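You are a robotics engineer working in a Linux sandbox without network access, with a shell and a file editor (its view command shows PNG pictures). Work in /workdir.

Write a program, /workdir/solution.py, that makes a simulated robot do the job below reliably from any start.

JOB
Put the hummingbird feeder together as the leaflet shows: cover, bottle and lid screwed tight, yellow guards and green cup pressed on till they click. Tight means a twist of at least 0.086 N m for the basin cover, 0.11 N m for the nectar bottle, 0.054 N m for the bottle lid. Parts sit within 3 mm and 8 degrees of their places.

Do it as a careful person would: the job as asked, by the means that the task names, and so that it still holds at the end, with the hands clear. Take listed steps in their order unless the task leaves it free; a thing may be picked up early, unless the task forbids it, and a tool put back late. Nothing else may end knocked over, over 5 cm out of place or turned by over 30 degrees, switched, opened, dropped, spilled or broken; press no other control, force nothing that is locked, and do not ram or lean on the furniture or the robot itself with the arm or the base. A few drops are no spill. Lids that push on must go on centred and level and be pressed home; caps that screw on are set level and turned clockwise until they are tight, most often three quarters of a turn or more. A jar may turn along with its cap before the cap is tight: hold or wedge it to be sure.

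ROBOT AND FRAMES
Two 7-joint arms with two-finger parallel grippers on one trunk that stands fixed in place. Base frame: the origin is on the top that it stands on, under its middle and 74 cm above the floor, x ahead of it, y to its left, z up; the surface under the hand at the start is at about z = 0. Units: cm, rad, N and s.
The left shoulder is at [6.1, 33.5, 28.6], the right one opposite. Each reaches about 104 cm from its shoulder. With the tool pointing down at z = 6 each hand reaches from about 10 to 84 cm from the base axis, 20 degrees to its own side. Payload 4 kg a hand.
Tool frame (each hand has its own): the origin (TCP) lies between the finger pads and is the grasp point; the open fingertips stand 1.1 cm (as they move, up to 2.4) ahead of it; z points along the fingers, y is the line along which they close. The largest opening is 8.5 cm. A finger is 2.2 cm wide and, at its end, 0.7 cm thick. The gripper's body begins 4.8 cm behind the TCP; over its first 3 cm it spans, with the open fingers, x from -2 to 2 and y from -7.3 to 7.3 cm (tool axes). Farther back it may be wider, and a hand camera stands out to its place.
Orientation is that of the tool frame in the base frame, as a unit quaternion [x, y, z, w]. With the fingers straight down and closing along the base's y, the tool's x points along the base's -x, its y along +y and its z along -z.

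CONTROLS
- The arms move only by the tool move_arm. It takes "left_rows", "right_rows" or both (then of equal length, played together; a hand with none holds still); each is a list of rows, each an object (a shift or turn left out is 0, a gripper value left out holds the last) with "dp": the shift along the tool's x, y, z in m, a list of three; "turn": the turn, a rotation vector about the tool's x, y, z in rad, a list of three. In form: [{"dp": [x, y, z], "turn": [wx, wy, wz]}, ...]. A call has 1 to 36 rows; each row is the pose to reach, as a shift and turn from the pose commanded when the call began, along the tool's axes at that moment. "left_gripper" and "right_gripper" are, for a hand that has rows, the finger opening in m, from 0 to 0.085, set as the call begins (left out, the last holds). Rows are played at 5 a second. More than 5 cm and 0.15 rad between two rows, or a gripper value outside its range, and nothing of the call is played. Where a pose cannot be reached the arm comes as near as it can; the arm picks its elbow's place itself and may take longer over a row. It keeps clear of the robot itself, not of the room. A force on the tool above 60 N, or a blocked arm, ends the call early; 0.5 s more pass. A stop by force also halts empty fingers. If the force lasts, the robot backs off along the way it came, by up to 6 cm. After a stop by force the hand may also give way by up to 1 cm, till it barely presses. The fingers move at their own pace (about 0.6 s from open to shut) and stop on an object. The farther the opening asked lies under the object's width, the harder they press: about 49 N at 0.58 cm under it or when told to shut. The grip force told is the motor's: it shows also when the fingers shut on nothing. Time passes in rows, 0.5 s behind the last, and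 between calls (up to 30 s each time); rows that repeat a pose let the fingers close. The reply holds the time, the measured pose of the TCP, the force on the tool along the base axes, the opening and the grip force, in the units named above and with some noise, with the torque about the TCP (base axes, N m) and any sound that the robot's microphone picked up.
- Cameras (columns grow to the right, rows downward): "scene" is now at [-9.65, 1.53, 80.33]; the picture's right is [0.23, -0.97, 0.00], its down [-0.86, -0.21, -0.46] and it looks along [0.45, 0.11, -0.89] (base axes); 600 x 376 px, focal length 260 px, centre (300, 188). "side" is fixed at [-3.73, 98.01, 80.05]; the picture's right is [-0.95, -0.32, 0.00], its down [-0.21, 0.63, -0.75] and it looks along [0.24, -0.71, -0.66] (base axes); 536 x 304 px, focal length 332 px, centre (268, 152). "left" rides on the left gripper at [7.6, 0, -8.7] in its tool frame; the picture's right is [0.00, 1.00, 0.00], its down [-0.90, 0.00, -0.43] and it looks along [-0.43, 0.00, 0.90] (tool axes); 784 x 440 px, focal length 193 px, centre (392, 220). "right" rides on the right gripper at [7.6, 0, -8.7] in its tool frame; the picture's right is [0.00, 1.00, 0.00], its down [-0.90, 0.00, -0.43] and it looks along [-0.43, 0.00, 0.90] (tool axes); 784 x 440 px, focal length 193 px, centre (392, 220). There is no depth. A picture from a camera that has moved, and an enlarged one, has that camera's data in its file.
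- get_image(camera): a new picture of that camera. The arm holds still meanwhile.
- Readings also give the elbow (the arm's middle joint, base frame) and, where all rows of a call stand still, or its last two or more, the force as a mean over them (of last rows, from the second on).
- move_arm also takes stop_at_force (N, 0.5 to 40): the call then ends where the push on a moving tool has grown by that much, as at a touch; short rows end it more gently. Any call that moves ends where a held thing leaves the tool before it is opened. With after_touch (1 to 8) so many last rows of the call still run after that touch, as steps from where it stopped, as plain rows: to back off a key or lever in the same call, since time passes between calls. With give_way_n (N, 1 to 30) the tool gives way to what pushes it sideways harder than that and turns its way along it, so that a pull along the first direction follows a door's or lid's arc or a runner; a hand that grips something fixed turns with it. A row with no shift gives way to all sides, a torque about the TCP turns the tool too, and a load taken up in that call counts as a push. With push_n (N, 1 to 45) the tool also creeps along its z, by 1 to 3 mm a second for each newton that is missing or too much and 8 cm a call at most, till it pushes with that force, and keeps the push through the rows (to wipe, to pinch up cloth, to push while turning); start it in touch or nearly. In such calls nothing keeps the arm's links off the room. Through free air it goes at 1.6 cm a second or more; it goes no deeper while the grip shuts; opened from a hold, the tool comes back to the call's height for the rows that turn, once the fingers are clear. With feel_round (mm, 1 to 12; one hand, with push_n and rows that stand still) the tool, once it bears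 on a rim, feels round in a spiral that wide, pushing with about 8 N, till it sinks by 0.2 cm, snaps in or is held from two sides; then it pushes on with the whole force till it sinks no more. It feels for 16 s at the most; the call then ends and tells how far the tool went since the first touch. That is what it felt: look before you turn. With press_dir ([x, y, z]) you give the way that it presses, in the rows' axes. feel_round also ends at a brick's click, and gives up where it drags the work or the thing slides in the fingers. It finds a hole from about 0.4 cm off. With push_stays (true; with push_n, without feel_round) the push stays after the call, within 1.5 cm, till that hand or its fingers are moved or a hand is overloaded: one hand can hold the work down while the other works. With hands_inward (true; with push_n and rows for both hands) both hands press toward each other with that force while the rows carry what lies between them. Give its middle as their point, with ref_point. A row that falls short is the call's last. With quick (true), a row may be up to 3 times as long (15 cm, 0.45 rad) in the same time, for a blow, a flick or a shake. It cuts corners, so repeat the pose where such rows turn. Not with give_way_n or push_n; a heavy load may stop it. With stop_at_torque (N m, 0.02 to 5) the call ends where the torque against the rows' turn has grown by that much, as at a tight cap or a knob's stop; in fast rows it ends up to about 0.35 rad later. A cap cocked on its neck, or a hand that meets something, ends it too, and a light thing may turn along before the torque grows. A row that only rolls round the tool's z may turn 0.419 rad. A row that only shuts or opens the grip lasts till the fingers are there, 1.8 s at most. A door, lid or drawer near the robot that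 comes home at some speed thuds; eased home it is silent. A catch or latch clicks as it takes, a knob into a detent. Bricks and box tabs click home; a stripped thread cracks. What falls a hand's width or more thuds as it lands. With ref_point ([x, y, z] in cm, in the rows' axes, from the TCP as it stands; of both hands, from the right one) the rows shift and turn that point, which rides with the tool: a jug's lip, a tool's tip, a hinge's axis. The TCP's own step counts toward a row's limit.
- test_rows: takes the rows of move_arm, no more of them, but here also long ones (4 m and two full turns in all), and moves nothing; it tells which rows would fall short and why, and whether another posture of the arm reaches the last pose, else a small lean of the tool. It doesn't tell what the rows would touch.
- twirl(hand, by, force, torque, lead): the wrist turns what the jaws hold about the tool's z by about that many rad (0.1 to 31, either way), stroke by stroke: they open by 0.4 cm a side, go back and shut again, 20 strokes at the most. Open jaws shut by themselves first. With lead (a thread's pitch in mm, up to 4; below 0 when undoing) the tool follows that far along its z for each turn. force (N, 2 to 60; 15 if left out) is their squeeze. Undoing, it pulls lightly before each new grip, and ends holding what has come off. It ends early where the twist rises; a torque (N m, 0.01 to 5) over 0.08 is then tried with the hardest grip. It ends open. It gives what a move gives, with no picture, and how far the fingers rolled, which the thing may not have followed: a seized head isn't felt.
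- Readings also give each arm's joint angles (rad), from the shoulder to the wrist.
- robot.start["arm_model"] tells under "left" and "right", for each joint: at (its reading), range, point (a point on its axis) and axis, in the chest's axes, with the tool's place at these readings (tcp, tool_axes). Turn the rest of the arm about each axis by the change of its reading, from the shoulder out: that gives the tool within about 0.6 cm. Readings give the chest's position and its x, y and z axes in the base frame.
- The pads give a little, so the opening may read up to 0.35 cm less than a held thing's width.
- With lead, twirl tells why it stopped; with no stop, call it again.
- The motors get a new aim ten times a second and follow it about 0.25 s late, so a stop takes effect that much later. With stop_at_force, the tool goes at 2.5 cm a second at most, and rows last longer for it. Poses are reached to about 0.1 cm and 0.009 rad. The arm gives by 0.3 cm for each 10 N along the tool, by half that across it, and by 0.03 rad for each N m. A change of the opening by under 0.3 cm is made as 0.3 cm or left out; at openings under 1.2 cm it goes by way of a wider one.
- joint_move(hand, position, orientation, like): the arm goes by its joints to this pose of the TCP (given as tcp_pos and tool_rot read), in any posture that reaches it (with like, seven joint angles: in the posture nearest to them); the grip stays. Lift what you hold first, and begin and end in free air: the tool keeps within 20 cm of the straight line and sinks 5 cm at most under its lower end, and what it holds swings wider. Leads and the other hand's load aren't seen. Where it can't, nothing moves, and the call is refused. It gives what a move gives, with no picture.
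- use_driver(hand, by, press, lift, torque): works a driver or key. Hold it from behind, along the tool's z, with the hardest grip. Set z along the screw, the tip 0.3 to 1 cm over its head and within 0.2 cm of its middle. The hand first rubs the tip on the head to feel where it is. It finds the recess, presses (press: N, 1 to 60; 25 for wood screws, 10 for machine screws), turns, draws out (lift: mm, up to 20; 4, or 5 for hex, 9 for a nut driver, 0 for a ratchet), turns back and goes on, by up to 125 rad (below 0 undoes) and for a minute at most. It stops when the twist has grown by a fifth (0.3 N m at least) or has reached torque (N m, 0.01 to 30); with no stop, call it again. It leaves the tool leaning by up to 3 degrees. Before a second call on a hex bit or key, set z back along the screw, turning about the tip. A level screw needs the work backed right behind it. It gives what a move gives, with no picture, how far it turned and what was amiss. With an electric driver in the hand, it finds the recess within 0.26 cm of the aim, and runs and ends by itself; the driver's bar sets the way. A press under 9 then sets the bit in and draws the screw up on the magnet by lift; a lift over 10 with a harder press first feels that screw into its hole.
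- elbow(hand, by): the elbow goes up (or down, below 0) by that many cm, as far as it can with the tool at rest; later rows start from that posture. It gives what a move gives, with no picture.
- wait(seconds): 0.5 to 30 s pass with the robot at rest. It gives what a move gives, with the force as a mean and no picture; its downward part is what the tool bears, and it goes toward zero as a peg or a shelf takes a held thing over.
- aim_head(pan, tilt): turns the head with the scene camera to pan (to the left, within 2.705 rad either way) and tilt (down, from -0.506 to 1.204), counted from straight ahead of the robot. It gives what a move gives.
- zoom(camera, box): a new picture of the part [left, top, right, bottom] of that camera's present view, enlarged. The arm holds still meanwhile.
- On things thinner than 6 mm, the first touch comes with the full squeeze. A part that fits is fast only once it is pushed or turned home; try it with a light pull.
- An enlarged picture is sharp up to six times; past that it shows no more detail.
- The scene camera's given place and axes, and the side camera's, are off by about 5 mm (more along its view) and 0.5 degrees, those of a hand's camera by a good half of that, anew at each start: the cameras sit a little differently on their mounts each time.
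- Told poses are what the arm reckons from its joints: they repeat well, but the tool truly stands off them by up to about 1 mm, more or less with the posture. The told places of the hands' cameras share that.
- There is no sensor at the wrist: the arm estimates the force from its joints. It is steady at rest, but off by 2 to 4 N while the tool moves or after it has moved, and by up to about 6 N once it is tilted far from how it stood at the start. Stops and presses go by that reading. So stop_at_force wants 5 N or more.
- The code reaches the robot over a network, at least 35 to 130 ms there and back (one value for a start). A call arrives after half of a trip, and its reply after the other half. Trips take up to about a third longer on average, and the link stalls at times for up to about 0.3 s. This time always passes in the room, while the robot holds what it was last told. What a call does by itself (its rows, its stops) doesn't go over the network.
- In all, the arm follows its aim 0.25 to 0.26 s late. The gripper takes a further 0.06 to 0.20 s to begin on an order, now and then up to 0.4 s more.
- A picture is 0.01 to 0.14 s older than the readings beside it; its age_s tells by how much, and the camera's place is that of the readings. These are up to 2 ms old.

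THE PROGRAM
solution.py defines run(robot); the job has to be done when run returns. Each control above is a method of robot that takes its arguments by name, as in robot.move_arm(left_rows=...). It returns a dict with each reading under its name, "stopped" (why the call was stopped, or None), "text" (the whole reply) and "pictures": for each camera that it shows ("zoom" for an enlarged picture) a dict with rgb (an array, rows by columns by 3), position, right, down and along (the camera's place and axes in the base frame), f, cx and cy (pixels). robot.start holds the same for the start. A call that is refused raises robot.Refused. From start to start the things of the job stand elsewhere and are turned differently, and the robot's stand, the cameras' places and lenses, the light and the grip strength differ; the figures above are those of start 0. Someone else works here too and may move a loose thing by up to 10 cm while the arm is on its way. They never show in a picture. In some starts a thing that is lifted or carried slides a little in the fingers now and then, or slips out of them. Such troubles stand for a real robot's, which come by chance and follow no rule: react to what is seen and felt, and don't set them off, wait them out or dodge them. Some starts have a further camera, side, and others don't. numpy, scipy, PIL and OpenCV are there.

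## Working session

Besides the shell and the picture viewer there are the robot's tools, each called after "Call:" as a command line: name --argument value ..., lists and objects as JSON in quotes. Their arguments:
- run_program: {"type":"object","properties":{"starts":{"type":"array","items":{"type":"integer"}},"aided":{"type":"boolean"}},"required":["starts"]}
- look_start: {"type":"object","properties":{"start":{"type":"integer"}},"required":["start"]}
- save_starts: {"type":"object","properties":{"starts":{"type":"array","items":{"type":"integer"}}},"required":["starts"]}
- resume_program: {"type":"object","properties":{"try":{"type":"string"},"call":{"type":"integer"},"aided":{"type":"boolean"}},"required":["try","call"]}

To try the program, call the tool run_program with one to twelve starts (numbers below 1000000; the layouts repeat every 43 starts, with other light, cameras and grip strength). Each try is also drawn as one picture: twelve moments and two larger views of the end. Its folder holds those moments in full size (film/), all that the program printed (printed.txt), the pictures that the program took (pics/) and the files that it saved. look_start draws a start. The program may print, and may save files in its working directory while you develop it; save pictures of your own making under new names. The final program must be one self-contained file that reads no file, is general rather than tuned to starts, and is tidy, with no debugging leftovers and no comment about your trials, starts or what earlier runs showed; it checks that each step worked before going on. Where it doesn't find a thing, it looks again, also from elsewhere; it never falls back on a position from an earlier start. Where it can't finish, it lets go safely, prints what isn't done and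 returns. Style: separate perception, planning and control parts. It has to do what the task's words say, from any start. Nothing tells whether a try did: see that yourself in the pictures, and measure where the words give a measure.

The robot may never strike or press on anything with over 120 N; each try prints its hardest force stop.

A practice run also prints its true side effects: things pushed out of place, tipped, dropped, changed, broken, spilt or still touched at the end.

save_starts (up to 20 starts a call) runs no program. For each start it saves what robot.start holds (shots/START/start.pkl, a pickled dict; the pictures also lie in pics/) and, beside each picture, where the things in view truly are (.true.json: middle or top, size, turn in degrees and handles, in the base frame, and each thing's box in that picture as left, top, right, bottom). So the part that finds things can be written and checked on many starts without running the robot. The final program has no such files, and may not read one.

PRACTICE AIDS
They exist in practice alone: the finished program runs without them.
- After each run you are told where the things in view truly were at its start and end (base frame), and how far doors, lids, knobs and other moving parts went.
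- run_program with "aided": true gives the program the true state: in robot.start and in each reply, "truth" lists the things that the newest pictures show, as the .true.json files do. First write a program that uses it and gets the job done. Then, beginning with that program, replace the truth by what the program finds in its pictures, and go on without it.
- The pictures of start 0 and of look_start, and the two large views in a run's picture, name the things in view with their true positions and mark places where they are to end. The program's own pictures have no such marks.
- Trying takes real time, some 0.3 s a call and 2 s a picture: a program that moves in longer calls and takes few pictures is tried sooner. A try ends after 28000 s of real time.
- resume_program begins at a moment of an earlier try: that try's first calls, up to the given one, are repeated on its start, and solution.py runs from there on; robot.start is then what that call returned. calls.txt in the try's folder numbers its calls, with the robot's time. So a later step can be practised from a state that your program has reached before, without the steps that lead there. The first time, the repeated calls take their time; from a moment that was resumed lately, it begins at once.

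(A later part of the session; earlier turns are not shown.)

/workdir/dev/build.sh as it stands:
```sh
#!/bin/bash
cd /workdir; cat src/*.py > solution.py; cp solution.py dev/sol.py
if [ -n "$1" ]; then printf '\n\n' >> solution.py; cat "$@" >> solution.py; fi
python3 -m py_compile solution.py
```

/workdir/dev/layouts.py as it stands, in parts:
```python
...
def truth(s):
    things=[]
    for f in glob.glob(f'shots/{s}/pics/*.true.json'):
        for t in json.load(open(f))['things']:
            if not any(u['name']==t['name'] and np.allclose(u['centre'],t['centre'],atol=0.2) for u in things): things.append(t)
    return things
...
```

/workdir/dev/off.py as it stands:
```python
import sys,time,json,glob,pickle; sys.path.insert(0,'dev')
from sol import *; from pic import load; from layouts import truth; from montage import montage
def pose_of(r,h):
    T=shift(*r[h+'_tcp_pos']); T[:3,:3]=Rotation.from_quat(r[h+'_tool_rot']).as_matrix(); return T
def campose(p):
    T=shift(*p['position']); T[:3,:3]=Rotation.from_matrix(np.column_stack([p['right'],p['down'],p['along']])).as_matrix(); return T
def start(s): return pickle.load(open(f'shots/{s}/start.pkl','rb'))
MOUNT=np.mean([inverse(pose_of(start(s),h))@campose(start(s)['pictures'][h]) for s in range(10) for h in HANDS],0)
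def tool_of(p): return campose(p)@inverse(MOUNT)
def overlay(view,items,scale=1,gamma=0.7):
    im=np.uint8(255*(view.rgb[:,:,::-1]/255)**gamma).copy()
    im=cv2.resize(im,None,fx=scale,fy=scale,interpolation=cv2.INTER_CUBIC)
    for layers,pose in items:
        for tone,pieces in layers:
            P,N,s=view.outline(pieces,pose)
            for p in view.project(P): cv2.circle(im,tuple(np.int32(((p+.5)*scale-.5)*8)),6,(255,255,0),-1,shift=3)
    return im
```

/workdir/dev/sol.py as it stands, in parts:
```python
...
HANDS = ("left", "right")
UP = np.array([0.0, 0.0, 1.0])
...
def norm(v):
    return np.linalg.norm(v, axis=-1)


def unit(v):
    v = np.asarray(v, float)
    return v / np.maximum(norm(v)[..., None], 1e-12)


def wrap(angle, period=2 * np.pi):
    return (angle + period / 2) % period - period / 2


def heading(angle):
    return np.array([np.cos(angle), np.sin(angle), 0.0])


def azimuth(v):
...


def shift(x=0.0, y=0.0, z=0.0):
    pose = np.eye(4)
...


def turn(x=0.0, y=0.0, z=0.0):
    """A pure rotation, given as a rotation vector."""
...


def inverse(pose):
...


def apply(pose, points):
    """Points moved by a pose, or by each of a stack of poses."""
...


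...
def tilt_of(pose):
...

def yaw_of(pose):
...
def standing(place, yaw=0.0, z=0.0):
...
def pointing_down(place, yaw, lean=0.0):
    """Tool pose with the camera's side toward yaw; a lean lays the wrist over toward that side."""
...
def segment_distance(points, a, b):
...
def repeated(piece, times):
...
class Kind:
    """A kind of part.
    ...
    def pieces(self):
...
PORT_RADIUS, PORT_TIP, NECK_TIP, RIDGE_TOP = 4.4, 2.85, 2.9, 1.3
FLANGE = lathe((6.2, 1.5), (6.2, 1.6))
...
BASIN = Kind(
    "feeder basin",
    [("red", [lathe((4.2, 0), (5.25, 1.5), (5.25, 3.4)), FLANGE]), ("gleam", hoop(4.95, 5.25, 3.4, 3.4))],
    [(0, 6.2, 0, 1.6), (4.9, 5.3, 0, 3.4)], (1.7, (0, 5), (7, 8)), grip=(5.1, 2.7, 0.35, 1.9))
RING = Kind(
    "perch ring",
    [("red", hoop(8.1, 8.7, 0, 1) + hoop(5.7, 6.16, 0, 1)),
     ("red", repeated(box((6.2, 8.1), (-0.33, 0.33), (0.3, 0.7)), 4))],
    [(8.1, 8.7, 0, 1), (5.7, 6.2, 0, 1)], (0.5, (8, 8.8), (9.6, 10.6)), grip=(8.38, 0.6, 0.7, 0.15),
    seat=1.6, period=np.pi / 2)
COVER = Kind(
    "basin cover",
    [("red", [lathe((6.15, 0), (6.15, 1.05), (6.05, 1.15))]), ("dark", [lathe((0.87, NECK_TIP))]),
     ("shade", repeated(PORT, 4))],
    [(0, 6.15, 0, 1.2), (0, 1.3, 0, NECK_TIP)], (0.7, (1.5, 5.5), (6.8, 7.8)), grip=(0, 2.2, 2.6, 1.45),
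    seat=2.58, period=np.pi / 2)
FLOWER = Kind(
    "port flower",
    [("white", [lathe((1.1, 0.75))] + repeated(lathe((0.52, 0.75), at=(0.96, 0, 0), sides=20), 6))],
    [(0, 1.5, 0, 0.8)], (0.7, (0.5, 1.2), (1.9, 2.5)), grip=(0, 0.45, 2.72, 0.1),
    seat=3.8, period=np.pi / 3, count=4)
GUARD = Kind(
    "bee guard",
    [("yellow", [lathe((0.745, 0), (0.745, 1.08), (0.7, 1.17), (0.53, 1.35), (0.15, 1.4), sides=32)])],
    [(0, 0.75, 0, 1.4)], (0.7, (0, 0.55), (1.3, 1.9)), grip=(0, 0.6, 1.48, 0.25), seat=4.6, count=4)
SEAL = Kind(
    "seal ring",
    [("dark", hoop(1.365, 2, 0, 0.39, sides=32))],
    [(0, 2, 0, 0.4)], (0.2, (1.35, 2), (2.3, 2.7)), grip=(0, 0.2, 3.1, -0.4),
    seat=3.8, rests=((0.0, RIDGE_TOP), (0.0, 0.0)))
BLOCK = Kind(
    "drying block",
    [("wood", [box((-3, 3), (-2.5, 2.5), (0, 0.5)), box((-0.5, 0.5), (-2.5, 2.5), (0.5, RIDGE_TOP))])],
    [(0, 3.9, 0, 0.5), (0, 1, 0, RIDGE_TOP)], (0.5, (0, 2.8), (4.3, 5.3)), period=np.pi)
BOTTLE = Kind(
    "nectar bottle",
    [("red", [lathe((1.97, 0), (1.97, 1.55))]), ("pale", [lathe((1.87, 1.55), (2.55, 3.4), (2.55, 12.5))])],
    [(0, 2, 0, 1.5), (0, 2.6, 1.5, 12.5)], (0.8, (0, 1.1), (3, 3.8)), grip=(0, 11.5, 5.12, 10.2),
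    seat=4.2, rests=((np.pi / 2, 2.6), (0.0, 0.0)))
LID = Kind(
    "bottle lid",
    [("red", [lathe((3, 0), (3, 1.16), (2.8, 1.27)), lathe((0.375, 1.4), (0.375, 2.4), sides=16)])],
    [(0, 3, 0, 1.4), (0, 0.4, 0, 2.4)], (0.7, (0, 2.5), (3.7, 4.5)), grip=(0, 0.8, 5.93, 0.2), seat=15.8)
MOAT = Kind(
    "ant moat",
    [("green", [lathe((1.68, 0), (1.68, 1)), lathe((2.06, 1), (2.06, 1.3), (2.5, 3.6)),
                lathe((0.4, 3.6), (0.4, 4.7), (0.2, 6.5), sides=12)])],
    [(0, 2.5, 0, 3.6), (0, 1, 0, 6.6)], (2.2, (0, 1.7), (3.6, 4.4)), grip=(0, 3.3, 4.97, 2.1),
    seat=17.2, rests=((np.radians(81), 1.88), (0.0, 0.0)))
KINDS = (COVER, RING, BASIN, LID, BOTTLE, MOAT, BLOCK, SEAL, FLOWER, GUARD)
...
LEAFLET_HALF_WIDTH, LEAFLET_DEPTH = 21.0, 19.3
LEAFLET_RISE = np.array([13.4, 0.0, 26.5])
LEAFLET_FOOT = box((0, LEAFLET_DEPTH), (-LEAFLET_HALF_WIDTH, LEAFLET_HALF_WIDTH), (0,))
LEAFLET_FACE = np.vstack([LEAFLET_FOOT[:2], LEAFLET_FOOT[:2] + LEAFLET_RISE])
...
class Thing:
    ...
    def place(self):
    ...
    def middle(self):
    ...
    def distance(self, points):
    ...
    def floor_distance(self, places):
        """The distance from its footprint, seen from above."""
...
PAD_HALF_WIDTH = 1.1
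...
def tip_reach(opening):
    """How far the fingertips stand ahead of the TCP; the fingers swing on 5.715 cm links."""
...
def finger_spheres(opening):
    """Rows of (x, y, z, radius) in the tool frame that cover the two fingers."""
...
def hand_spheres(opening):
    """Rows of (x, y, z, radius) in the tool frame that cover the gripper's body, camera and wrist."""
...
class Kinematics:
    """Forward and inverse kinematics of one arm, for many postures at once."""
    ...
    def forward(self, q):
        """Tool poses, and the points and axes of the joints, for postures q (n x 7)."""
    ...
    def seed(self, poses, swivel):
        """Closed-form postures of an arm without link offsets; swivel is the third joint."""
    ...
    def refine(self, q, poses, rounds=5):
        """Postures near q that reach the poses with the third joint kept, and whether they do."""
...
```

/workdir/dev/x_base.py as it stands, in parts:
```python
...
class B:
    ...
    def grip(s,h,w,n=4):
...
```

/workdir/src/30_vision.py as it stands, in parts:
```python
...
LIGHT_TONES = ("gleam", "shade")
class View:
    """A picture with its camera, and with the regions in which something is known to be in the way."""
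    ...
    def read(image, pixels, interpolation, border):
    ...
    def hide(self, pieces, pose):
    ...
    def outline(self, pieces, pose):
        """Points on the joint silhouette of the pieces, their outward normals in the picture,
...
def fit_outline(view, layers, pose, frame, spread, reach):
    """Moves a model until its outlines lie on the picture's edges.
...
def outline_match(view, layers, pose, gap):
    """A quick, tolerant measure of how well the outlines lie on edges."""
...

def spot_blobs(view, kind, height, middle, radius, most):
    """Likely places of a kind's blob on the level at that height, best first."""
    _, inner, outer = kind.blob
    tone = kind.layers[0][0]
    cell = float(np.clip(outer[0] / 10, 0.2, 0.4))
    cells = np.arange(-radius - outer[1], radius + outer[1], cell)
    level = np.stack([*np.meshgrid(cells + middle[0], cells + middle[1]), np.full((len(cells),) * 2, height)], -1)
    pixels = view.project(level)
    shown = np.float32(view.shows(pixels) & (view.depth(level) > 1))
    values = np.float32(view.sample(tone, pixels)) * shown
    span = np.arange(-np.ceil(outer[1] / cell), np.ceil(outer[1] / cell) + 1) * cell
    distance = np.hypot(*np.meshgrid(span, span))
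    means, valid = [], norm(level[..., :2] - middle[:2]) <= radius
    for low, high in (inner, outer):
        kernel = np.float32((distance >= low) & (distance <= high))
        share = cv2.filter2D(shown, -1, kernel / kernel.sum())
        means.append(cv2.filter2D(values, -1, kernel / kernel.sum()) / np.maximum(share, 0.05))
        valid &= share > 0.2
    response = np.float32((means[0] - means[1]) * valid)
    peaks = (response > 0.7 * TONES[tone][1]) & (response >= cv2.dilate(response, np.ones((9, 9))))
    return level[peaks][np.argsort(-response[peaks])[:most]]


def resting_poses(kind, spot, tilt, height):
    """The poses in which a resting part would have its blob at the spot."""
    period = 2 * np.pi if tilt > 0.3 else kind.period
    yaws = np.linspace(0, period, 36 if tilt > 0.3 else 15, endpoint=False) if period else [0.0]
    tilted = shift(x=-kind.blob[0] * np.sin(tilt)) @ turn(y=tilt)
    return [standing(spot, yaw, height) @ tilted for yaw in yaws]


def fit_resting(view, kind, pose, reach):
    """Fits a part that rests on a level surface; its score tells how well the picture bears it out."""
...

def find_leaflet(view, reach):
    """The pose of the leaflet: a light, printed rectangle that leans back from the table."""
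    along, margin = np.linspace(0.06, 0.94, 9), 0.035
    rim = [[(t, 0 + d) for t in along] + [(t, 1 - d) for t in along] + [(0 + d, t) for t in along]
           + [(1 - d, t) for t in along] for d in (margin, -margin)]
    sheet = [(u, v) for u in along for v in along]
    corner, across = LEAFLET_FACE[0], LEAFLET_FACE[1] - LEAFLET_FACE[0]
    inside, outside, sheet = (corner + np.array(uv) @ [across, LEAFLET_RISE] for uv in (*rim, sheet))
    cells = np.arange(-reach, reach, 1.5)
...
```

View /workdir/view/m.png

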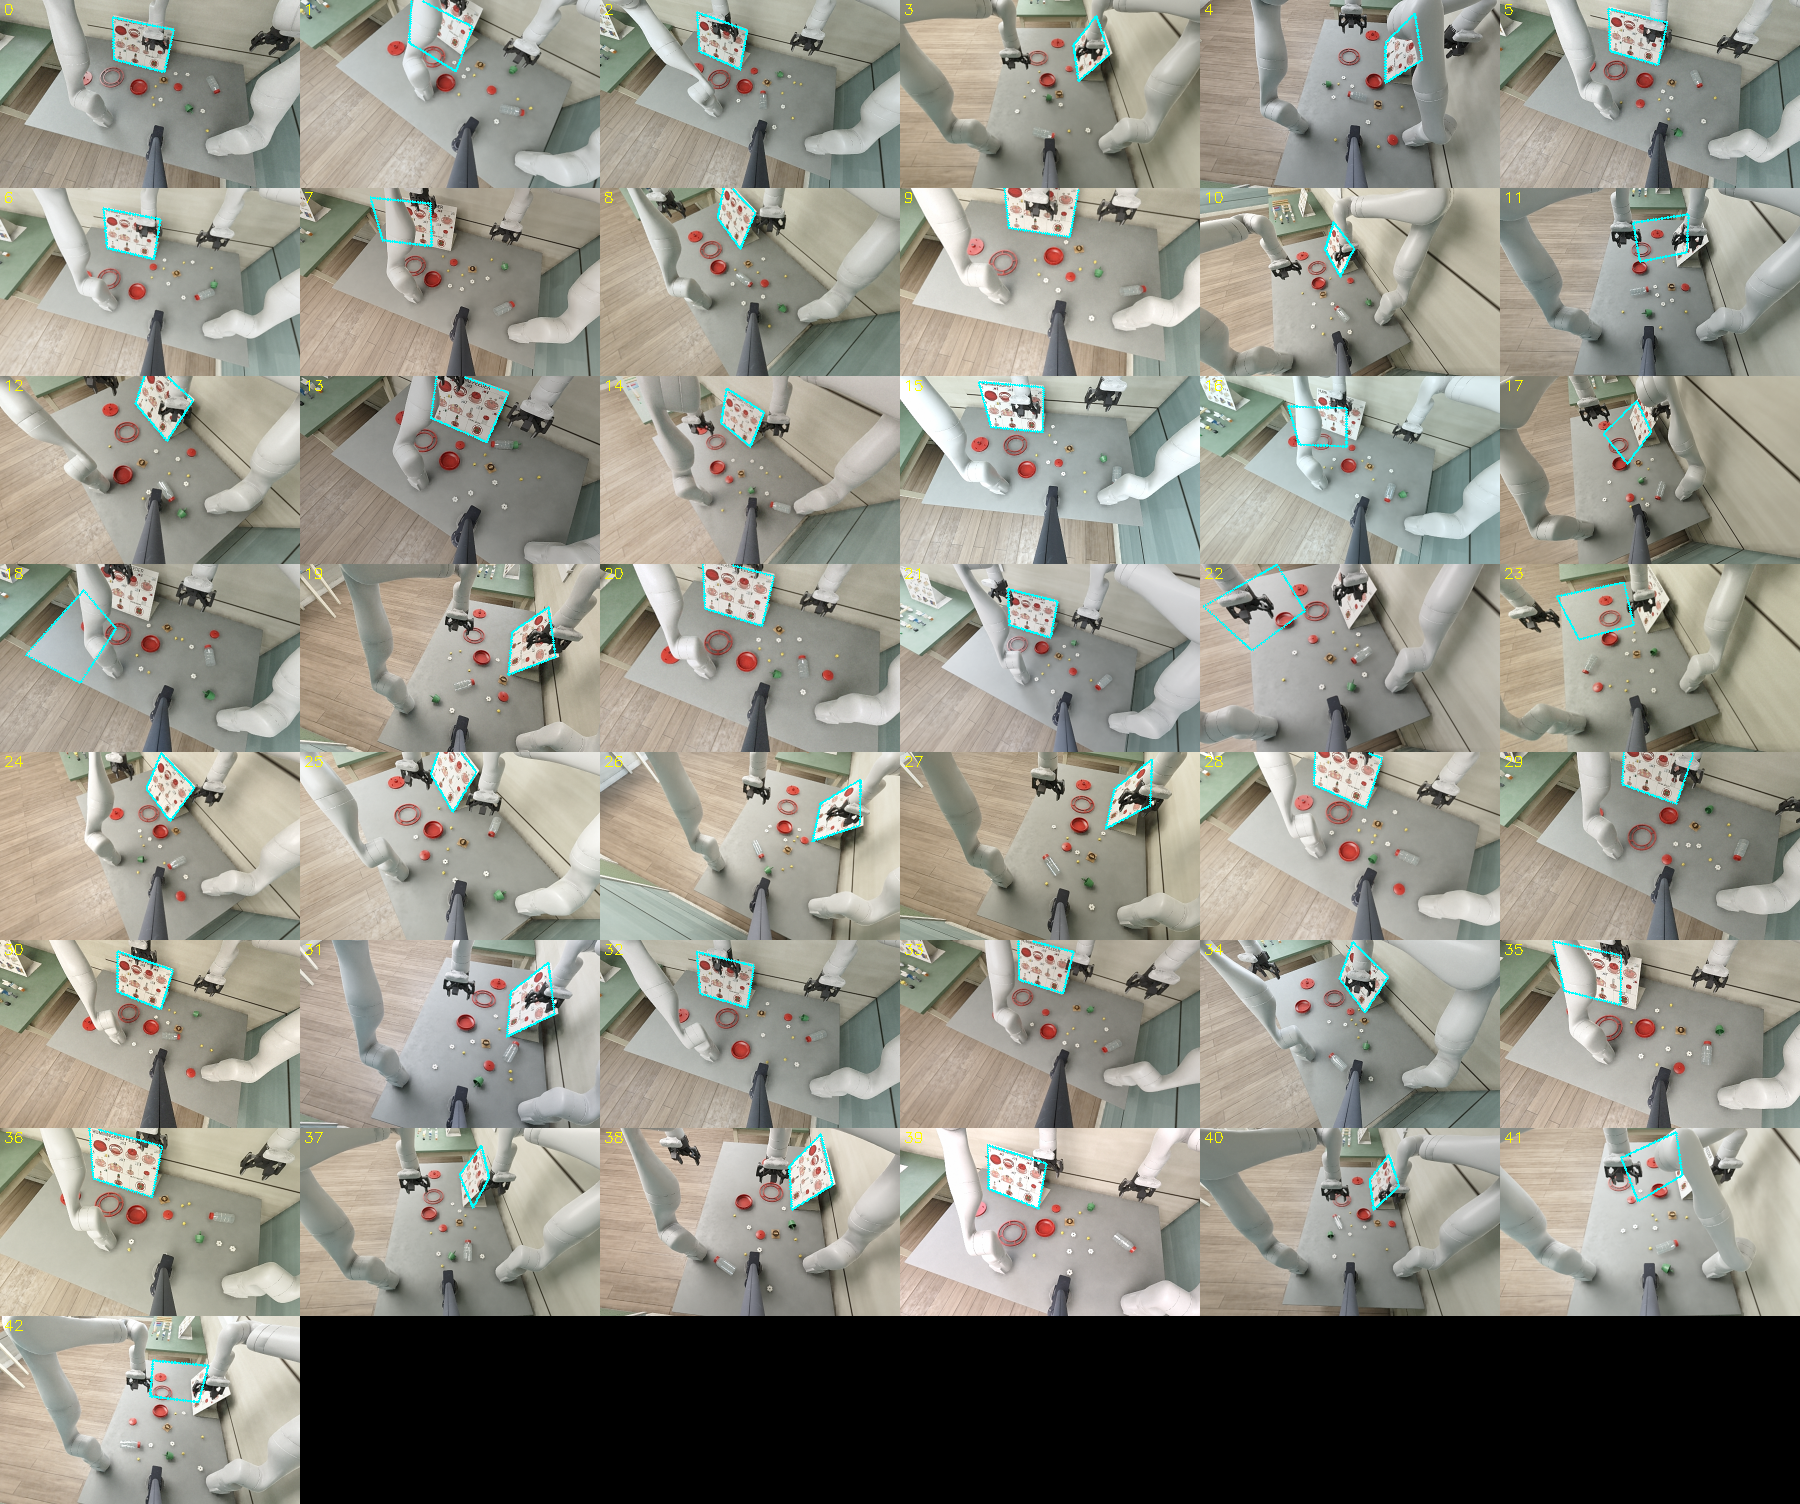

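```bash
cd /workdir && python3 - <<'E'
s=open('/workdir/src/30_vision.py').read()
a=s.index('def resting_poses'); b=s.index('def find_leaflet')
s=s[:a]+'''def fit_resting(view, kind, pose, reach, rise=0.0):
    """Fits a part that rests on a level surface; its score tells how well the picture bears it out."""
    turns = 0.3 if kind.period or tilt_of(pose) > 0.3 else 0.0
    frame = shift(*Thing(kind, pose).middle)
    fit = fit_outline(view, kind.layers, pose, frame, (5, 5, rise, 0, 0, turns), reach)
    telling = [i for i, (tone, _) in enumerate(kind.layers) if tone not in LIGHT_TONES]
    score = np.mean((fit.support * np.minimum(1, fit.seen / 0.5))[telling])
    return Thing(kind, fit.pose, float(score))


def fit_any_turn(view, kind, spot, tilt, height):
    """Fits a resting part that has its blob near the spot and may be turned any way."""
    lying = tilt > 0.3
    if kind.period and not lying:
        pose = standing(spot, 0, height)
        spot = fit_outline(view, kind.layers[:1], pose, pose, (5, 5, 0, 0, 0, 0), 0.8).pose[:3, 3]
    yaws = np.arange(0, 2 * np.pi, 0.2) if lying else np.arange(0, max(kind.period, 0.01), 0.07)
    poses = [standing(spot, yaw, height) @ shift(x=-kind.blob[0] * np.sin(tilt)) @ turn(y=tilt) for yaw in yaws]
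    layers = kind.layers if lying else kind.layers[1:] or kind.layers
    matches = [outline_match(view, layers, pose, 0.5 if lying else 0.15) for pose in poses]
    fits = [fit_resting(view, kind, poses[i], 0.8 if lying or not kind.period else 0.35)
            for i in np.argsort(matches)[-3 if lying else -1:]]
    return max(fits, key=lambda thing: thing.score)


def detect(view, kind, middle, radius, allowed):
    """Parts of a kind that may rest within a circle, at spots that are allowed, best first."""
    found = []
    for tilt, height in kind.rests:
        spots = spot_blobs(view, kind, height + kind.blob[0] * np.cos(tilt), middle, radius)
        for spot in spots[allowed(spots)][:2 * kind.count + 2]:
            found.append(fit_any_turn(view, kind, spot, tilt, height))
    return sorted(found, key=lambda thing: -thing.score)


'''+s[b:]
s=s.replace('middle, radius, most):','middle, radius):').replace('[np.argsort(-response[peaks])[:most]]','[np.argsort(-response[peaks])]')
open('/workdir/src/30_vision.py','w').write(s)
E
cat > src/35_scene.py <<'E'
# ======================================================================================
# Perception: what lies where on the table
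# ======================================================================================

GOOD_SCORE = 0.62


class Scene:
    """The things found so far. Those in mounted make up the feeder, basin first."""

    def __init__(self, shoulders):
        self.shoulders = shoulders
        self.things, self.mounted = [], []
        self.held = None
        self.leaflet = None
        self.area = None

    def loose(self, kind):
        return [t for t in self.things if t.kind is kind and t not in self.mounted and t is not self.held]

    def fitted(self, kind):
        return [t for t in self.mounted if t.kind is kind]

    def missing(self):
        return [kind for kind in KINDS if sum(t.kind is kind for t in self.things) < kind.count]

    def obstacles(self):
        return [t for t in self.things if t is not self.held]

    def outline_area(self):
        """Takes the hull of all that stands on the table as the area known to be table and free of walls."""
        points = [apply(t.pose, t.kind.surface) for t in self.things]
        points += [apply(self.leaflet, LEAFLET_FOOT), np.array(self.shoulders), np.zeros((1, 3))]
        self.area = ConvexHull(np.vstack(points)[:, :2]).equations

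    def outside(self, points):
        """How far points lie outside the known area, seen from above."""
        if self.area is None:
            return np.zeros(points.shape[:-1])
        return (points[..., :2] @ self.area[:, :2].T + self.area[:, 2]).max(axis=-1)

    def leaflet_distance(self, points):
        if self.leaflet is None:
            return np.full(points.shape[:-1], np.inf)
        x, y, z = np.moveaxis(apply(inverse(self.leaflet), points), -1, 0)
        slope = unit(LEAFLET_RISE)
        profile = np.max([z * slope[0] - x * slope[2], z - LEAFLET_RISE[2], x - LEAFLET_DEPTH], axis=0)
        beside = np.abs(y) - LEAFLET_HALF_WIDTH
        return np.hypot(np.maximum(profile, 0), np.maximum(beside, 0)) + np.minimum(np.maximum(profile, beside), 0)

    def hide_leaflet(self, view):
        if self.leaflet is not None:
            view.hide([np.vstack([LEAFLET_FACE, LEAFLET_FOOT]) * (1, 1.04, 1.04)], self.leaflet)

    def update(self, view, middle, radius, kinds=KINDS):
        """Refits the loose things within a circle, and seeks those that are missing or have been
        moved. Returns the things that the view bears out."""
        for thing in self.mounted:
            view.hide(thing.kind.pieces, thing.pose)
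        borne_out, doubted = [], []
        for thing in [t for kind in kinds for t in self.loose(kind) if norm((t.middle - middle)[:2]) < radius]:
            again = fit_resting(view, thing.kind, thing.pose, 0.6)
            if again.score > GOOD_SCORE + 0.1:
                thing.pose, thing.score = again.pose, again.score
                borne_out.append(thing)
            elif view.outline(thing.kind.layers[0][1], thing.pose)[2] > 0.4:
                doubted.append(thing)
        for kind in kinds:
            if kind not in self.missing() and all(t.kind is not kind for t in doubted):
                continue
            for found in detect(view, kind, middle, radius + 8, lambda spots: self.vacant(kind, spots, doubted)):
                if found.score < GOOD_SCORE or not self.vacant(kind, found.middle[None], doubted)[0]:
                    continue
                former = min((t for t in doubted if t.kind is kind), default=None,
                             key=lambda t: norm(t.middle - found.middle))
                if former and (kind not in self.missing() or norm(former.middle - found.middle) < 3):
                    doubted.remove(former)
                    former.pose, former.score = found.pose, found.score
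                    borne_out.append(former)
                elif kind in self.missing():
                    self.things.append(found)
                    borne_out.append(found)
        return borne_out

    def vacant(self, kind, spots, doubted):
        """Whether a part of the kind could lie at the spots, for all that is known of the rest."""
        free = self.outside(spots) < 15
        for other in self.obstacles():
            if other not in doubted and {kind, other.kind} != {SEAL, BLOCK}:
                free &= other.floor_distance(spots) > 0
        if kind is SEAL:
            blocks = [norm((spots - block.place)[:, :2]) < 2.5 for block in self.loose(BLOCK)]
            free &= np.any(blocks, axis=0) == (spots[:, 2] > 1)
        return free

    def ports(self):
        """The places of the four ports, on the table's level."""
        cover = self.fitted(COVER)[0]
        return [(cover.place + PORT_RADIUS * heading(yaw_of(cover.pose) + i * np.pi / 2)) * (1, 1, 0)
                for i in range(4)]

    def seats(self, kind):
        """The places on the feeder, on the table's level, that still lack a part of the kind."""
        places = self.ports() if kind.count > 1 else [self.mounted[0].place * (1, 1, 0)]
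        return [p for p in places if all(norm((t.place - p)[:2]) > 1 for t in self.fitted(kind))]

    def feeder(self):
        """The parts put together so far, as one thing."""
        basin = self.mounted[0]
        if not self.fitted(COVER):
            return Thing(BASIN, basin.pose)
        pose = standing(basin.place, yaw_of(self.fitted(COVER)[0].pose), basin.place[2])
        rim, neck, ports = ([piece + COVER.seat * UP for piece in pieces] for _, pieces in COVER.layers)
        layers = [("red", rim + [FLANGE])] + ([] if self.fitted(BOTTLE) else [("dark", neck)])
        covered = {kind: [any(norm((t.place - place)[:2]) < 1 for t in self.fitted(kind)) for place in self.ports()]
                   for kind in (FLOWER, GUARD)}
        pegs = [np.maximum(port, (-np.inf, -np.inf, GUARD.seat * flower))
                for port, flower, guard in zip(ports, covered[FLOWER], covered[GUARD]) if not guard]
        guards = repeated(GUARD.pieces[0] + (PORT_RADIUS, 0, GUARD.seat), 4)
        guards = [piece for piece, there in zip(guards, covered[GUARD]) if there]
        layers += [layer for layer in (("shade", pegs), ("yellow", guards)) if layer[1]]
        period = np.pi / 2 if len(self.fitted(FLOWER)) % 4 == len(guards) % 4 == 0 else 2 * np.pi
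        return Thing(Kind("feeder", layers, COVER.solids, (3.2, (1.5, 5.5), (10, 11)), period=period), pose)

    def track_feeder(self, view, turned=False):
        """Refits the feeder, or seeks it if it has been moved or turned. Tells whether it was found."""
        feeder = self.feeder()
        found = None if turned else fit_resting(view, feeder.kind, feeder.pose, 0.5)
        if turned or found.score < GOOD_SCORE:
            others = [fit_any_turn(view, feeder.kind, feeder.place, 0, 0)]
            if others[0].score < GOOD_SCORE:
                others += detect(view, feeder.kind, feeder.place, 14, lambda spots: self.outside(spots) < 15)
            found = max(others, key=lambda thing: thing.score)
        if found.score < GOOD_SCORE - 0.15:
            return False
        for thing in self.mounted:
            thing.pose = found.pose @ inverse(feeder.pose) @ thing.pose
        return True


E
cat > src/45_planner.py <<'E'
# ======================================================================================
# Planning: grasps, places and routes
# ======================================================================================

LINK_RADIUS = 5.0
# The trunk as capsules: foot, plate, pole and head.
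TRUNK = [((0, 0, 0), (0, 0, 2), 5.0), ((-9, 0, 9.5), (4.5, 0, 9.5), 3.6), ((0, 0, 11), (-10, 0, 78), 1.8),
         ((-10, 0, 80), (-10, 0, 81), 8.0)]
# Joint angles, signs aside, with which an arm stands folded above its base, and its turn inward.
PARK = np.array([0.0, 0.05, 0.0, 0.4, 0.0, 1.95, 0.0])
PARK_TURN = {"left": 0.0, "right": 0.75}
SWIVELS = (0.0, -0.6, 0.6)
LEANS = np.radians([0, 15, -15, 30, -30, 45, -45, 55, -55, 65, -65])


@dataclass
class Move:
    """A way to take a thing. The grasp is the tool's pose in the thing's frame; goal is the
    pose in which to set it down, or None if it can go straight onto the feeder."""
    hand: str
    grasp: np.ndarray
    cost: float
    goal: np.ndarray = None


def opening_for(kind):
    """The opening with which the fingers pass over a part."""
    return 4.9 if kind is SEAL else kind.grip[2] + float(np.clip(0.3 * kind.grip[2], 0.85, 1.4))


def grasp_pose(point, floor, width, yaw, lean):
    """The tool pose whose pads hold the point and stay above the floor."""
    height, sine, cosine = point[2] - floor, abs(np.sin(lean)), np.cos(lean)
    aside = min(PAD_HALF_WIDTH, (height + 0.4 * sine) / (sine + cosine)) if lean else PAD_HALF_WIDTH
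    depth = min((height - (aside - 0.2) * sine) / cosine, 1.9)
    pose = pointing_down(point, yaw, lean)
    return pose @ shift(x=-np.sign(lean) * (PAD_HALF_WIDTH - aside), z=depth - tip_reach(width))


def grasps(thing, scene):
    """All ways to hold a thing, as tool poses."""
    kind = thing.kind
    radius, height, width, floor = kind.grip
    if not thing.upright:
        stations = (9.7, 8.2, 6.3) if kind is BOTTLE else (min(height, kind.height / 2),)
        yaws = azimuth(thing.pose[:3, 2]) + np.array([0, np.pi])
        holds = [(thing.place + s * thing.pose[:3, 2], yaw) for s in stations for yaw in yaws]
        floor = 0.15
    else:
        yaws = np.arange(24) * np.pi / 12
        if kind is FLOWER:
            yaws = yaws[::4]
        elif kind is RING:
            yaws = yaws[np.abs(wrap(yaws, np.pi / 2)) > 0.4]
        yaws = yaws + yaw_of(thing.pose)
        if kind is SEAL and thing.place[2] > 1 and scene.loose(BLOCK):
            yaws = yaw_of(scene.loose(BLOCK)[0].pose) + np.array([-0.5, 0.5]) * np.pi
        holds = [(thing.place + height * UP + radius * heading(yaw + side * np.pi / 2), yaw)
                 for yaw in yaws for side in ((-1, 1) if radius else (1,))]
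        floor = max(thing.place[2] + floor, 0.1)
    return np.array([grasp_pose(point, floor, width, yaw, lean) for point, yaw in holds for lean in LEANS])


def lean_of(tools):
    return np.arccos(np.clip(-tools[..., 2, 2], -1, 1))


def backed_off(tools, rise):
    """Tool poses raised along the way by which they are approached."""
    way = UP - tools[..., :3, 2]
    raised = tools.copy()
    raised[..., :3, 3] += rise * way / way[..., 2:]
    return raised


def hover_height(thing):
    """How far above its grasp the hand waits for a last look at a thing."""
    return 4.5 if thing.upright else 7.0


class Planner:
    """Chooses among poses by reach and by room. It reads the arms' postures but moves nothing."""

    def __init__(self, scene, arms):
        self.scene, self.arms = scene, arms
        self.site_hands = HANDS

    def park_posture(self, hand):
        return self.arms[hand].kinematics.signs * (PARK + np.eye(7)[0] * PARK_TURN[hand])

    def arm_capsules(self, hand):
        kinematics = self.arms[hand].kinematics
        tool, joints, _ = kinematics.forward(self.arms[hand].joints)
        chain = [kinematics.shoulder * (1, 1, 0), kinematics.shoulder, joints[0, 3], joints[0, 5],
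                 apply(tool[0], np.array([[0, 0, -8.0]]))[0]]
        hand_body = (chain[-1], chain[-1], 10.0)
        return [(a, b, LINK_RADIUS) for a, b in zip(chain, chain[1:])] + [hand_body]

    def gaps(self, hand, q, opening, load=None, target=None):
        """For each posture, the least room around the arm and how far it leaves the known area.

        load: points of what the hand holds, in the tool frame.
        target: the thing that it takes or sets down, so that fingers and load may be on the table.
        """
        kinematics = self.arms[hand].kinematics
        tools, joints, _ = kinematics.forward(q)
        front = finger_spheres(opening)
        if load is not None:
            front = np.vstack([front, np.pad(load, ((0, 0), (0, 1)))])
        local = np.vstack([front, hand_spheres(opening)])
        along = np.linspace(0, 1, 6)[:, None]
        links = [joints[:, None, a] * (1 - along) + joints[:, None, b] * along for a, b in ((1, 3), (3, 5))]
        centres = np.concatenate([apply(tools, local[:, :3]), links[0][:, 2:], links[1][:, 1:]], axis=1)
        radii = np.append(local[:, 3], np.full(9, LINK_RADIUS))
        is_front = np.arange(len(radii)) < len(front)

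        room = self.scene.leaflet_distance(centres) - 1.5
        for a, b, radius in TRUNK + self.arm_capsules(HANDS[hand == "left"]):
            room = np.minimum(room, segment_distance(centres, np.array(a), np.array(b)) - radius - 0.8)
        base = segment_distance(centres[:, :len(local)], kinematics.shoulder * (1, 1, 0), kinematics.shoulder + 8 * UP)
        room[:, :len(local)] = np.minimum(room[:, :len(local)], base - LINK_RADIUS - 0.8)
        on_table = is_front & (centres[..., 2] - radii > -0.15) & (target is not None)
        room = np.minimum(room, np.where(on_table, np.inf, centres[..., 2]))
        for thing in self.scene.obstacles():
            near = norm(centres - thing.middle) - radii < thing.kind.radius + thing.kind.height / 2 + 4
            near &= ~(is_front & (thing is target or target is not None and {thing.kind, target.kind} == {SEAL, BLOCK}))
            room[near] = np.minimum(room[near], thing.distance(centres[near]))
        return (room - radii).min(axis=1), (self.scene.outside(centres) + radii).max(axis=1)

    def assess(self, hand, stages, opening, load=None, target=None, least=0.15):
        """Postures and costs for candidates that each pass through several tool poses.

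        stages: stacks of poses, one for each stage; the postures are those of the first.
        """
        kinematics = self.arms[hand].kinematics
        postures, costs = np.zeros((len(stages[0]), 7)), np.full(len(stages[0]), np.inf)
        for swivel in SWIVELS:
            wrist = stages[0][:, :3, 3] - kinematics.hand * stages[0][:, :3, 2] - kinematics.shoulder
            chosen = np.flatnonzero((costs > 3 * abs(swivel)) & (np.abs(norm(wrist) - 48) < 27))
            if not len(chosen):
                continue
            q, first, cost = kinematics.seed(stages[0][chosen], swivel), None, np.zeros(len(chosen))
            for poses in stages:
                q, reached = kinematics.refine(q, poses[chosen])
                room, outside = self.gaps(hand, q, opening, load, target)
                slack = kinematics.slack(q)
                strain = (0.8 * np.maximum(2.5 - room, 0) + 0.4 * np.maximum(outside - 5, 0)
                          + 5 * np.maximum(0.3 - slack, 0) + 4 * np.maximum(0.35 - np.abs(q[:, 5]), 0))
                cost = np.maximum(cost, np.where(reached & (slack > 0.07) & (room > least), strain, np.inf))
                first = q if first is None else first
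            better = cost + 3 * abs(swivel) < costs[chosen]
            postures[chosen[better]], costs[chosen[better]] = first[better], cost[better] + 3 * abs(swivel)
        return postures, costs

    def effort(self, hand, postures):
        """A small cost for how far the joints have to go."""
        return 0.35 * np.abs(postures - self.arms[hand].joints).max(axis=-1)

    def takes(self, thing, hands, upright_tool=False):
        """The feasible ways to take a thing, best first."""
        tools = grasps(thing, self.scene)
        if upright_tool:
            tools = tools[lean_of(tools) < 0.01]
        moves = []
        for hand in hands:
            stages = [backed_off(tools, share * hover_height(thing)) for share in (1, 0.4, 0)]
            postures, costs = self.assess(hand, stages, opening_for(thing.kind), target=thing)
            costs += self.effort(hand, postures) + 1.5 * lean_of(tools)
            moves += [Move(hand, inverse(thing.pose) @ tools[i], costs[i]) for i in np.flatnonzero(np.isfinite(costs))]
        return sorted(moves, key=lambda move: move.cost)

    def floor_room(self, spots, ignored):
        """The distance from spots on the table to the nearest thing, and to the nearest fixture."""
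        things = [t.floor_distance(spots) for t in self.scene.obstacles() if t not in ignored]
        fixtures = [norm((spots - s)[:, :2]) - LINK_RADIUS for s in self.scene.shoulders]
        fixtures += [norm(spots) - 7.5, self.scene.leaflet_distance(spots)]
        return np.min(things, axis=0), np.min(fixtures, axis=0)

    def spots(self, inset):
        cells = np.arange(-100, 100, 2.0)
        spots = np.stack([*np.meshgrid(cells, cells), np.zeros((len(cells),) * 2)], -1).reshape(-1, 3)
        return spots[self.scene.outside(spots) < -inset]

    def reach(self, hand, spots):
        return norm((spots - self.arms[hand].kinematics.shoulder)[..., :2])

    def sites(self, basin):
        """Places at which to build the feeder, best first."""
        spots = np.vstack([basin.place * (1, 1, 0), self.spots(5)])
        moved = np.arange(len(spots)) > 0
        room, fixed_room = self.floor_room(spots, [basin] + self.scene.loose(RING))
        works = {hand: np.abs(self.reach(hand, spots) - 46.5) < 16.5 for hand in HANDS}
        cost = 1.5 * moved + 0.8 * np.maximum(12 - room, 0) + 0.4 * np.maximum(15 - fixed_room, 0)
        cost += 0.01 * norm(spots - basin.place)
        for thing in self.scene.things:
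            if thing.kind not in (BASIN, BLOCK, BOTTLE, MOAT):
                handy = np.any([works[hand] & (abs(self.reach(hand, thing.place) - 48) < 22 + thing.kind.grip[0])
                                for hand in HANDS], axis=0)
                cost += (3.0 if thing.kind is SEAL else 1.0) * ~handy
        fits = (room > 9.3) & (fixed_room > 11.5) & (works["left"] | works["right"])
        fits &= ~moved | (self.floor_room(spots, [basin])[0] > 8)
        return spots[fits][np.argsort(cost[fits])]

    def settle_on_site(self, site):
        self.site_hands = [hand for hand in HANDS if abs(self.reach(hand, site) - 46.5) < 18]

    def set_downs(self, thing, move, attitude, spots=None, most=300):
        """Moves that set a thing down in an attitude, turned any way, at handy spots; best first."""
        kind, kinematics = thing.kind, self.arms[move.hand].kinematics
        lying = tilt_of(attitude) > 0.3
        spot_costs = 0.0
        if spots is None:
            extent = np.hypot(kind.radius, kind.height / 2) if lying else kind.radius
            spots = self.spots(extent)
            room = np.minimum(*self.floor_room(spots, [thing])) - extent
            if lying:
                handy = np.min([np.abs(self.reach(hand, spots) - 48) for hand in HANDS], axis=0) - 8
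            else:
                handy = np.min([np.abs(self.reach(hand, spots) - 47) for hand in self.site_hands], axis=0) - 17
            spot_costs = 0.6 * np.maximum(6 - room, 0) + np.maximum(handy, 0) + 0.02 * norm(spots - thing.middle)
            spots, spot_costs = spots[room > 1.2], spot_costs[room > 1.2]
        centred = shift(*-(attitude[:3, 2] * kind.height / 2 + attitude[:3, 3]) * (1, 1, 0)) @ attitude
        goals = np.array([turn(z=yaw) @ centred for yaw in np.arange(12) * np.pi / 6])[None].repeat(len(spots), 0)
        goals[..., :3, 3] += spots[:, None]
        costs = (np.zeros((12, len(spots))) + spot_costs).T.ravel()
        goals = goals.reshape(-1, 4, 4)
        tools = goals @ move.grasp
        wrist = tools[:, :3, 3] - kinematics.hand * tools[:, :3, 2]
        usable = (self.reach(move.hand, wrist) > 24) & (norm(wrist - kinematics.shoulder) < 70)
        usable = np.flatnonzero(usable & (self.scene.outside(wrist) < 8))
        chosen = usable[np.argsort(costs[usable], kind="stable")[:2 * most]]
        chosen = chosen[::max(1, len(chosen) // most)]
        if not len(chosen):
            return []
        stages = [backed_off(tools[chosen], rise) for rise in (5, 0)]
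        _, strain = self.assess(move.hand, stages, opening_for(kind), target=thing)
        total = move.cost + strain + costs[chosen] + 1.5 * lean_of(tools[chosen])
        return [Move(move.hand, move.grasp, total[i], goals[chosen[i]])
                for i in np.argsort(total) if np.isfinite(total[i])]

    def shifts(self, thing, stand_up):
        """Moves that stand a thing up, or that set it down elsewhere as it lies; best first."""
        takes = self.takes(thing, HANDS)
        attitude = np.eye(4) if stand_up or thing.upright else thing.pose
        if stand_up:
            takes = sorted((move for move in takes if lean_of(move.grasp) < np.radians(76)),
                           key=lambda move: move.cost + 3 * lean_of(move.grasp) - 0.4 * move.grasp[2, 3])
        moves = []
        for hand in HANDS:
            for move in [move for move in takes if move.hand == hand][:3]:
                moves += self.set_downs(thing, move, attitude)[:1 if stand_up else 4]
        return sorted(moves, key=lambda move: move.cost + stand_up * (2 * lean_of(move.grasp) - 0.4 * move.grasp[2, 3]))

    def next_move(self, thing, depth=3):
        """The first move of the shortest chain that ends with the thing upright under an upright
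        tool of a hand that works at the site, or None."""
        for steps in range(depth):
            move = self.chain(thing, steps)
            if move:
                return move
        return None

    def chain(self, thing, steps):
        if not steps:
            return next(iter(self.takes(thing, self.site_hands, upright_tool=True)), None) if thing.upright else None
        now = thing.pose
        for move in self.shifts(thing, stand_up=not thing.upright and steps == 1)[:6]:
            thing.pose = move.goal
            leads_on = self.chain(thing, steps - 1)
            thing.pose = now
            if leads_on:
                return move
        return None

    def route(self, hand, goal, opening, load=None):
        """Postures by which an arm gets from where it is to the goal posture, or None."""
        kinematics, start = self.arms[hand].kinematics, self.arms[hand].joints
        ends = np.array([start, goal])
        room, outside = self.gaps(hand, ends, opening, load)
        tools = kinematics.forward(ends)[0]
        inward = unit((kinematics.shoulder - tools[:, :3, 3]) * (1, 1, 0))
        options = [[]]
        for rise, back in ((3, 0), (7, 0), (13, 0), (22, 0), (7, 10), (15, 10), (25, 15), (35, 10)):
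            raised = tools.copy()
            raised[:, :3, 3] += rise * UP + back * inward
            vias, reached = kinematics.refine(ends, raised, rounds=8)
            vias = list(vias[reached & (kinematics.slack(vias) > 0.03)])
            options += [[via] for via in vias] + [vias] * (len(vias) == 2)
        park = self.park_posture(hand)
        options += [vias[:1] + [np.append(start[0], park[1:]), np.append(goal[0], park[1:])] + vias[1:]
                    for vias in options if len(vias) == 2]
        best, best_cost = None, np.inf
        for number, vias in enumerate(options):
            if 0.15 * number > best_cost:
                break
            corners = [start, *vias, goal]
            path = np.vstack([np.linspace(a, b, 3 + int(np.abs(b - a).max() / 0.04))
                              for a, b in zip(corners, corners[1:])])
            path_room, path_outside = self.gaps(hand, path, opening, load)
            from_ends = np.abs(path[:, None] - ends).max(axis=2)
            needed = np.minimum(2.0, (room - 0.25 + 4 * from_ends).min(axis=1))
            cost = 0.15 * number + max(path_outside.max() - max(outside.max(), 6), 0)
            if np.all(path_room > needed) and cost < best_cost:
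                best, best_cost = corners[1:], cost
        return best


E
dev/build.sh; cat > dev/t_plan.py <<'E'
import sys; sys.path.insert(0,'dev')
from off import *
from types import SimpleNamespace as NS
NAMES={k.name:k for k in KINDS}
def true_thing(t,rng=None):
    k=NAMES[t['name']]; c=np.array(t['centre']); yaw=np.radians(t['yaw'])
    if t['tilt']>45 and k in(BOTTLE,MOAT):
        a=yaw+np.pi if k is MOAT else rng.uniform(0,6.28); tilt,h=k.rests[0]
        return Thing(k,standing(c,a,h)@shift(x=-k.height/2*np.sin(tilt))@turn(y=tilt))
    return Thing(k,standing(c,yaw+(np.pi/4 if k is RING else 0),t['foot_top_z'][0]))
def world(s,seed=0):
    st=start(s); rng=np.random.default_rng(seed+s)
    arms={h:NS(kinematics=Kinematics(st['arm_model'][h],shift(*st['chest position'])),joints=None) for h in HANDS}
    sc=Scene([arms[h].kinematics.shoulder for h in HANDS]); pl=Planner(sc,arms)
    for h in HANDS: arms[h].joints=pl.park_posture(h)
    T=truth(s); sc.things=[true_thing(t,rng) for t in T if t['name'] in NAMES]
    L=[t for t in T if t['name']=='leaflet']
    sc.leaflet=standing(L[0]['centre'],np.radians(L[0]['yaw']+90))@shift(x=-9.65) if L else find_leaflet(View(st['pictures']['scene']),95)
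    sc.outline_area(); return sc,pl,arms
if __name__=='__main__':
  for s in map(int,sys.argv[1:]) if sys.argv[1:] else range(43):
    sc,pl,arms=world(s); basin=sc.loose(BASIN)[0]; t0=time.time()
    sites=pl.sites(basin)
    if not len(sites): print(s,'NO SITE'); continue
    site=sites[0]; pl.settle_on_site(site); out='%d site %s %s %s room %.1f|'%(s,site[:2].round(),'moved' if norm(site-basin.place)>.1 else '',''.join(h[0] for h in pl.site_hands),pl.floor_room(site[None],[basin]+sc.loose(RING))[0][0])
    basin.pose=standing(site); sc.mounted=[basin]
    for k in (RING,COVER,FLOWER,GUARD,SEAL,BOTTLE,LID,MOAT):
        for t in sc.loose(k):
            txt=''
            for i in range(4):
                m=pl.next_move(t)
                if m is None: txt+='FAIL%s'%t.middle[:2].round(); break
                if m.goal is None:
                    if m.cost>3.5: txt+='c%.0f'%m.cost
                    break
                txt+='%s%d>%d(%.0f)'%(m.hand[0],np.degrees(lean_of(t.pose@m.grasp))+.5,np.degrees(lean_of(m.goal@m.grasp))+.5,m.cost); t.pose=m.goal
            if txt: out+=' '+k.name.split()[-1]+':'+txt
            t.pose=standing(site,0,k.seat); sc.mounted.append(t)
    print(out,'%.0fs'%(time.time()-t0),flush=True)
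E
python3 dev/t_plan.py
```

```text
0 site [34. 22.] moved lr room 13.5| bottle:r15>75(5) moat:l15>66(4) 2s
1 site [20.  6.] moved lr room 9.4| bottle:l30>60(4) moat:l30>51(4) 2s
2 site [32. 18.] moved lr room 10.0| bottle:r30>60(4) moat:r45>36(3) 3s
3 site [52.  1.]  lr room 10.2| cover:r45>45(4) bottle:r45>45(4) moat:r30>51(4) 3s
4 site [50. -2.] moved lr room 12.9| cover:r30>30(4) bottle:l30>60(3) lid:l15>15(3) moat:r15>66(5) 4s
5 site [34. 21.]  lr room 13.6| guard:r30>30(4) bottle:r15>75(5) moat:FAIL[ 7. -9.] 3s
6 site [19. 18.]  r room 14.7| cover:l15>15(4) flower:l0>0(1) bottle:l15>75(4) moat:r30>51(5) 3s
7 site [54.  6.] moved lr room 13.4| bottle:l0>0(1)l45>45(4) moat:r45>36(3) 4s
8 site [36. 28.] moved l room 10.8| flower:r15>15(3) flower:r0>0(2) guard:c4 bottle:r15>75(3) moat:l45>36(4) 3s
9 site [36. 10.]  lr room 10.8| bottle:r15>75(7) moat:l30>51(3) 2s
10 site [56.  4.] moved lr room 11.5| cover:l45>45(5) flower:l15>15(2) bottle:l45>45(4) moat:l30>51(3) 4s
11 site [54.  8.]  lr room 15.6| cover:r45>45(5) bottle:r30>60(3) moat:r45>36(3) 3s
12 site [28. 26.] moved r room 10.2| cover:l0>0(2) flower:r30>30(3) flower:l0>0(1) guard:r15>15(2) guard:l0>0(1) bottle:l15>15(3)l15>75(5) moat:l15>66(6) 6s
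13 site [ 28. -22.] moved l room 11.3| flower:r0>0(1) bottle:l15>75(3) moat:r15>66(6) 3s
14 site [48. -8.] moved lr room 12.1| bottle:l0>0(1)l45>45(4) moat:l45>36(3) 4s
15 site [19. 19.]  r room 12.1| cover:l0>0(3) flower:c4 guard:l0>0(1) bottle:r45>45(13) moat:l15>66(5) 3s
16 site [54. 14.] moved l room 12.1| flower:r30>30(2) flower:r0>0(1) bottle:l15>75(3) moat:l30>51(4) 3s
17 site [45.  3.]  lr room 11.0| cover:l45>45(3) flower:l15>15(3) bottle:l15>75(5) moat:l30>51(3) 3s
18 site [32. 16.] moved lr room 12.3| bottle:r45>45(4) moat:l45>36(3) 2s
19 site [51. -3.]  lr room 10.1| cover:l55>55(5) flower:r15>15(2) bottle:r45>45(4) moat:r30>51(3) 4s
20 site [18. 14.]  r room 10.9| cover:l15>15(4) flower:l0>0(1) bottle:r45>45(4) lid:l0>0(1) moat:r45>36(3) 4s
21 site [36. -6.] moved lr room 9.5| flower:r30>30(3) flower:r15>15(1) bottle:l15>75(5) moat:l30>51(4) 5s
22 site [28. 10.] moved lr room 11.4| cover:r45>45(4) bottle:l45>45(4) moat:l45>36(3) 3s
23 site [55.  5.]  lr room 16.0| cover:r55>55(6) bottle:l45>45(4) moat:l30>51(3) 3s
24 site [ 32. -16.] moved lr room 11.0| guard:FAIL[13. -2.] bottle:l0>0(1)l45>45(4) moat:r45>36(3) 5s
25 site [ 30. -12.] moved lr room 11.6| flower:r30>30(3) bottle:r15>75(3) moat:l30>51(3) 3s
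26 site [ 32. -24.] moved l room 12.6| cover:l55>55(4) bottle:r30>60(4) moat:l45>36(3) 2s
27 site [54.  0.]  lr room 12.2| cover:l45>45(4) bottle:l30>60(4) moat:r30>51(5) 3s
28 site [13. 16.]  r room 11.1| cover:l0>0(4) bottle:l15>75(5) lid:l0>0(1) moat:r0>0(3)l45>36(3) 5s
29 site [36. 10.] moved lr room 12.1| bottle:r15>75(4) moat:l55>26(3) 2s
30 site [ 32. -18.] moved lr room 9.9| flower:r15>15(3) bottle:r45>45(4) moat:l0>0(1)r30>51(4) 5s
31 site [50.  6.]  lr room 12.7| cover:r45>45(6) bottle:r15>75(6) moat:l15>15(2)l30>51(5) 5s
32 site [34. 52.] moved l room 11.8| guard:l30>30(2) bottle:l45>45(4) moat:l55>26(4) 3s
33 site [ 34. -10.] moved lr room 10.7| bottle:l30>60(4) moat:l15>66(5) 2s
34 site [41. 51.]  l room 19.9| flower:c4 guard:r65>65(8) bottle:r45>45(4) moat:l30>51(3) 3s
35 site [24. 16.] moved r room 10.8| cover:l0>0(4) flower:c4 guard:r30>30(2) bottle:r45>45(4) moat:l45>36(3) 3s
36 site [20.  2.] moved lr room 10.6| bottle:r45>45(4) moat:l30>51(3) 2s
37 site [52. 12.]  l room 13.7| cover:l55>55(7) flower:r45>45(5) bottle:l15>75(3) moat:l45>36(3) 3s
38 site [44. 11.]  lr room 11.4| cover:r30>30(2) flower:l30>30(2) flower:c5 guard:l45>45(5) bottle:r15>75(7) moat:l45>36(3) 4s
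39 site [33. 18.]  lr room 10.2| flower:l30>30(2) bottle:l15>75(3) moat:r15>66(6) 3s
40 site [ 26. -10.] moved lr room 10.0| cover:r45>45(3) bottle:l45>45(4) moat:r30>51(3) 3s
41 site [42. 22.] moved l room 12.3| cover:FAIL[91. -5.] flower:FAIL[61.  6.] bottle:l45>45(4) lid:FAIL[53. 12.] moat:l15>66(4) 3s
42 site [50.  3.]  lr room 10.5| cover:l45>45(4) flower:l30>30(2) bottle:l45>45(4) moat:r45>36(3) 4s
```

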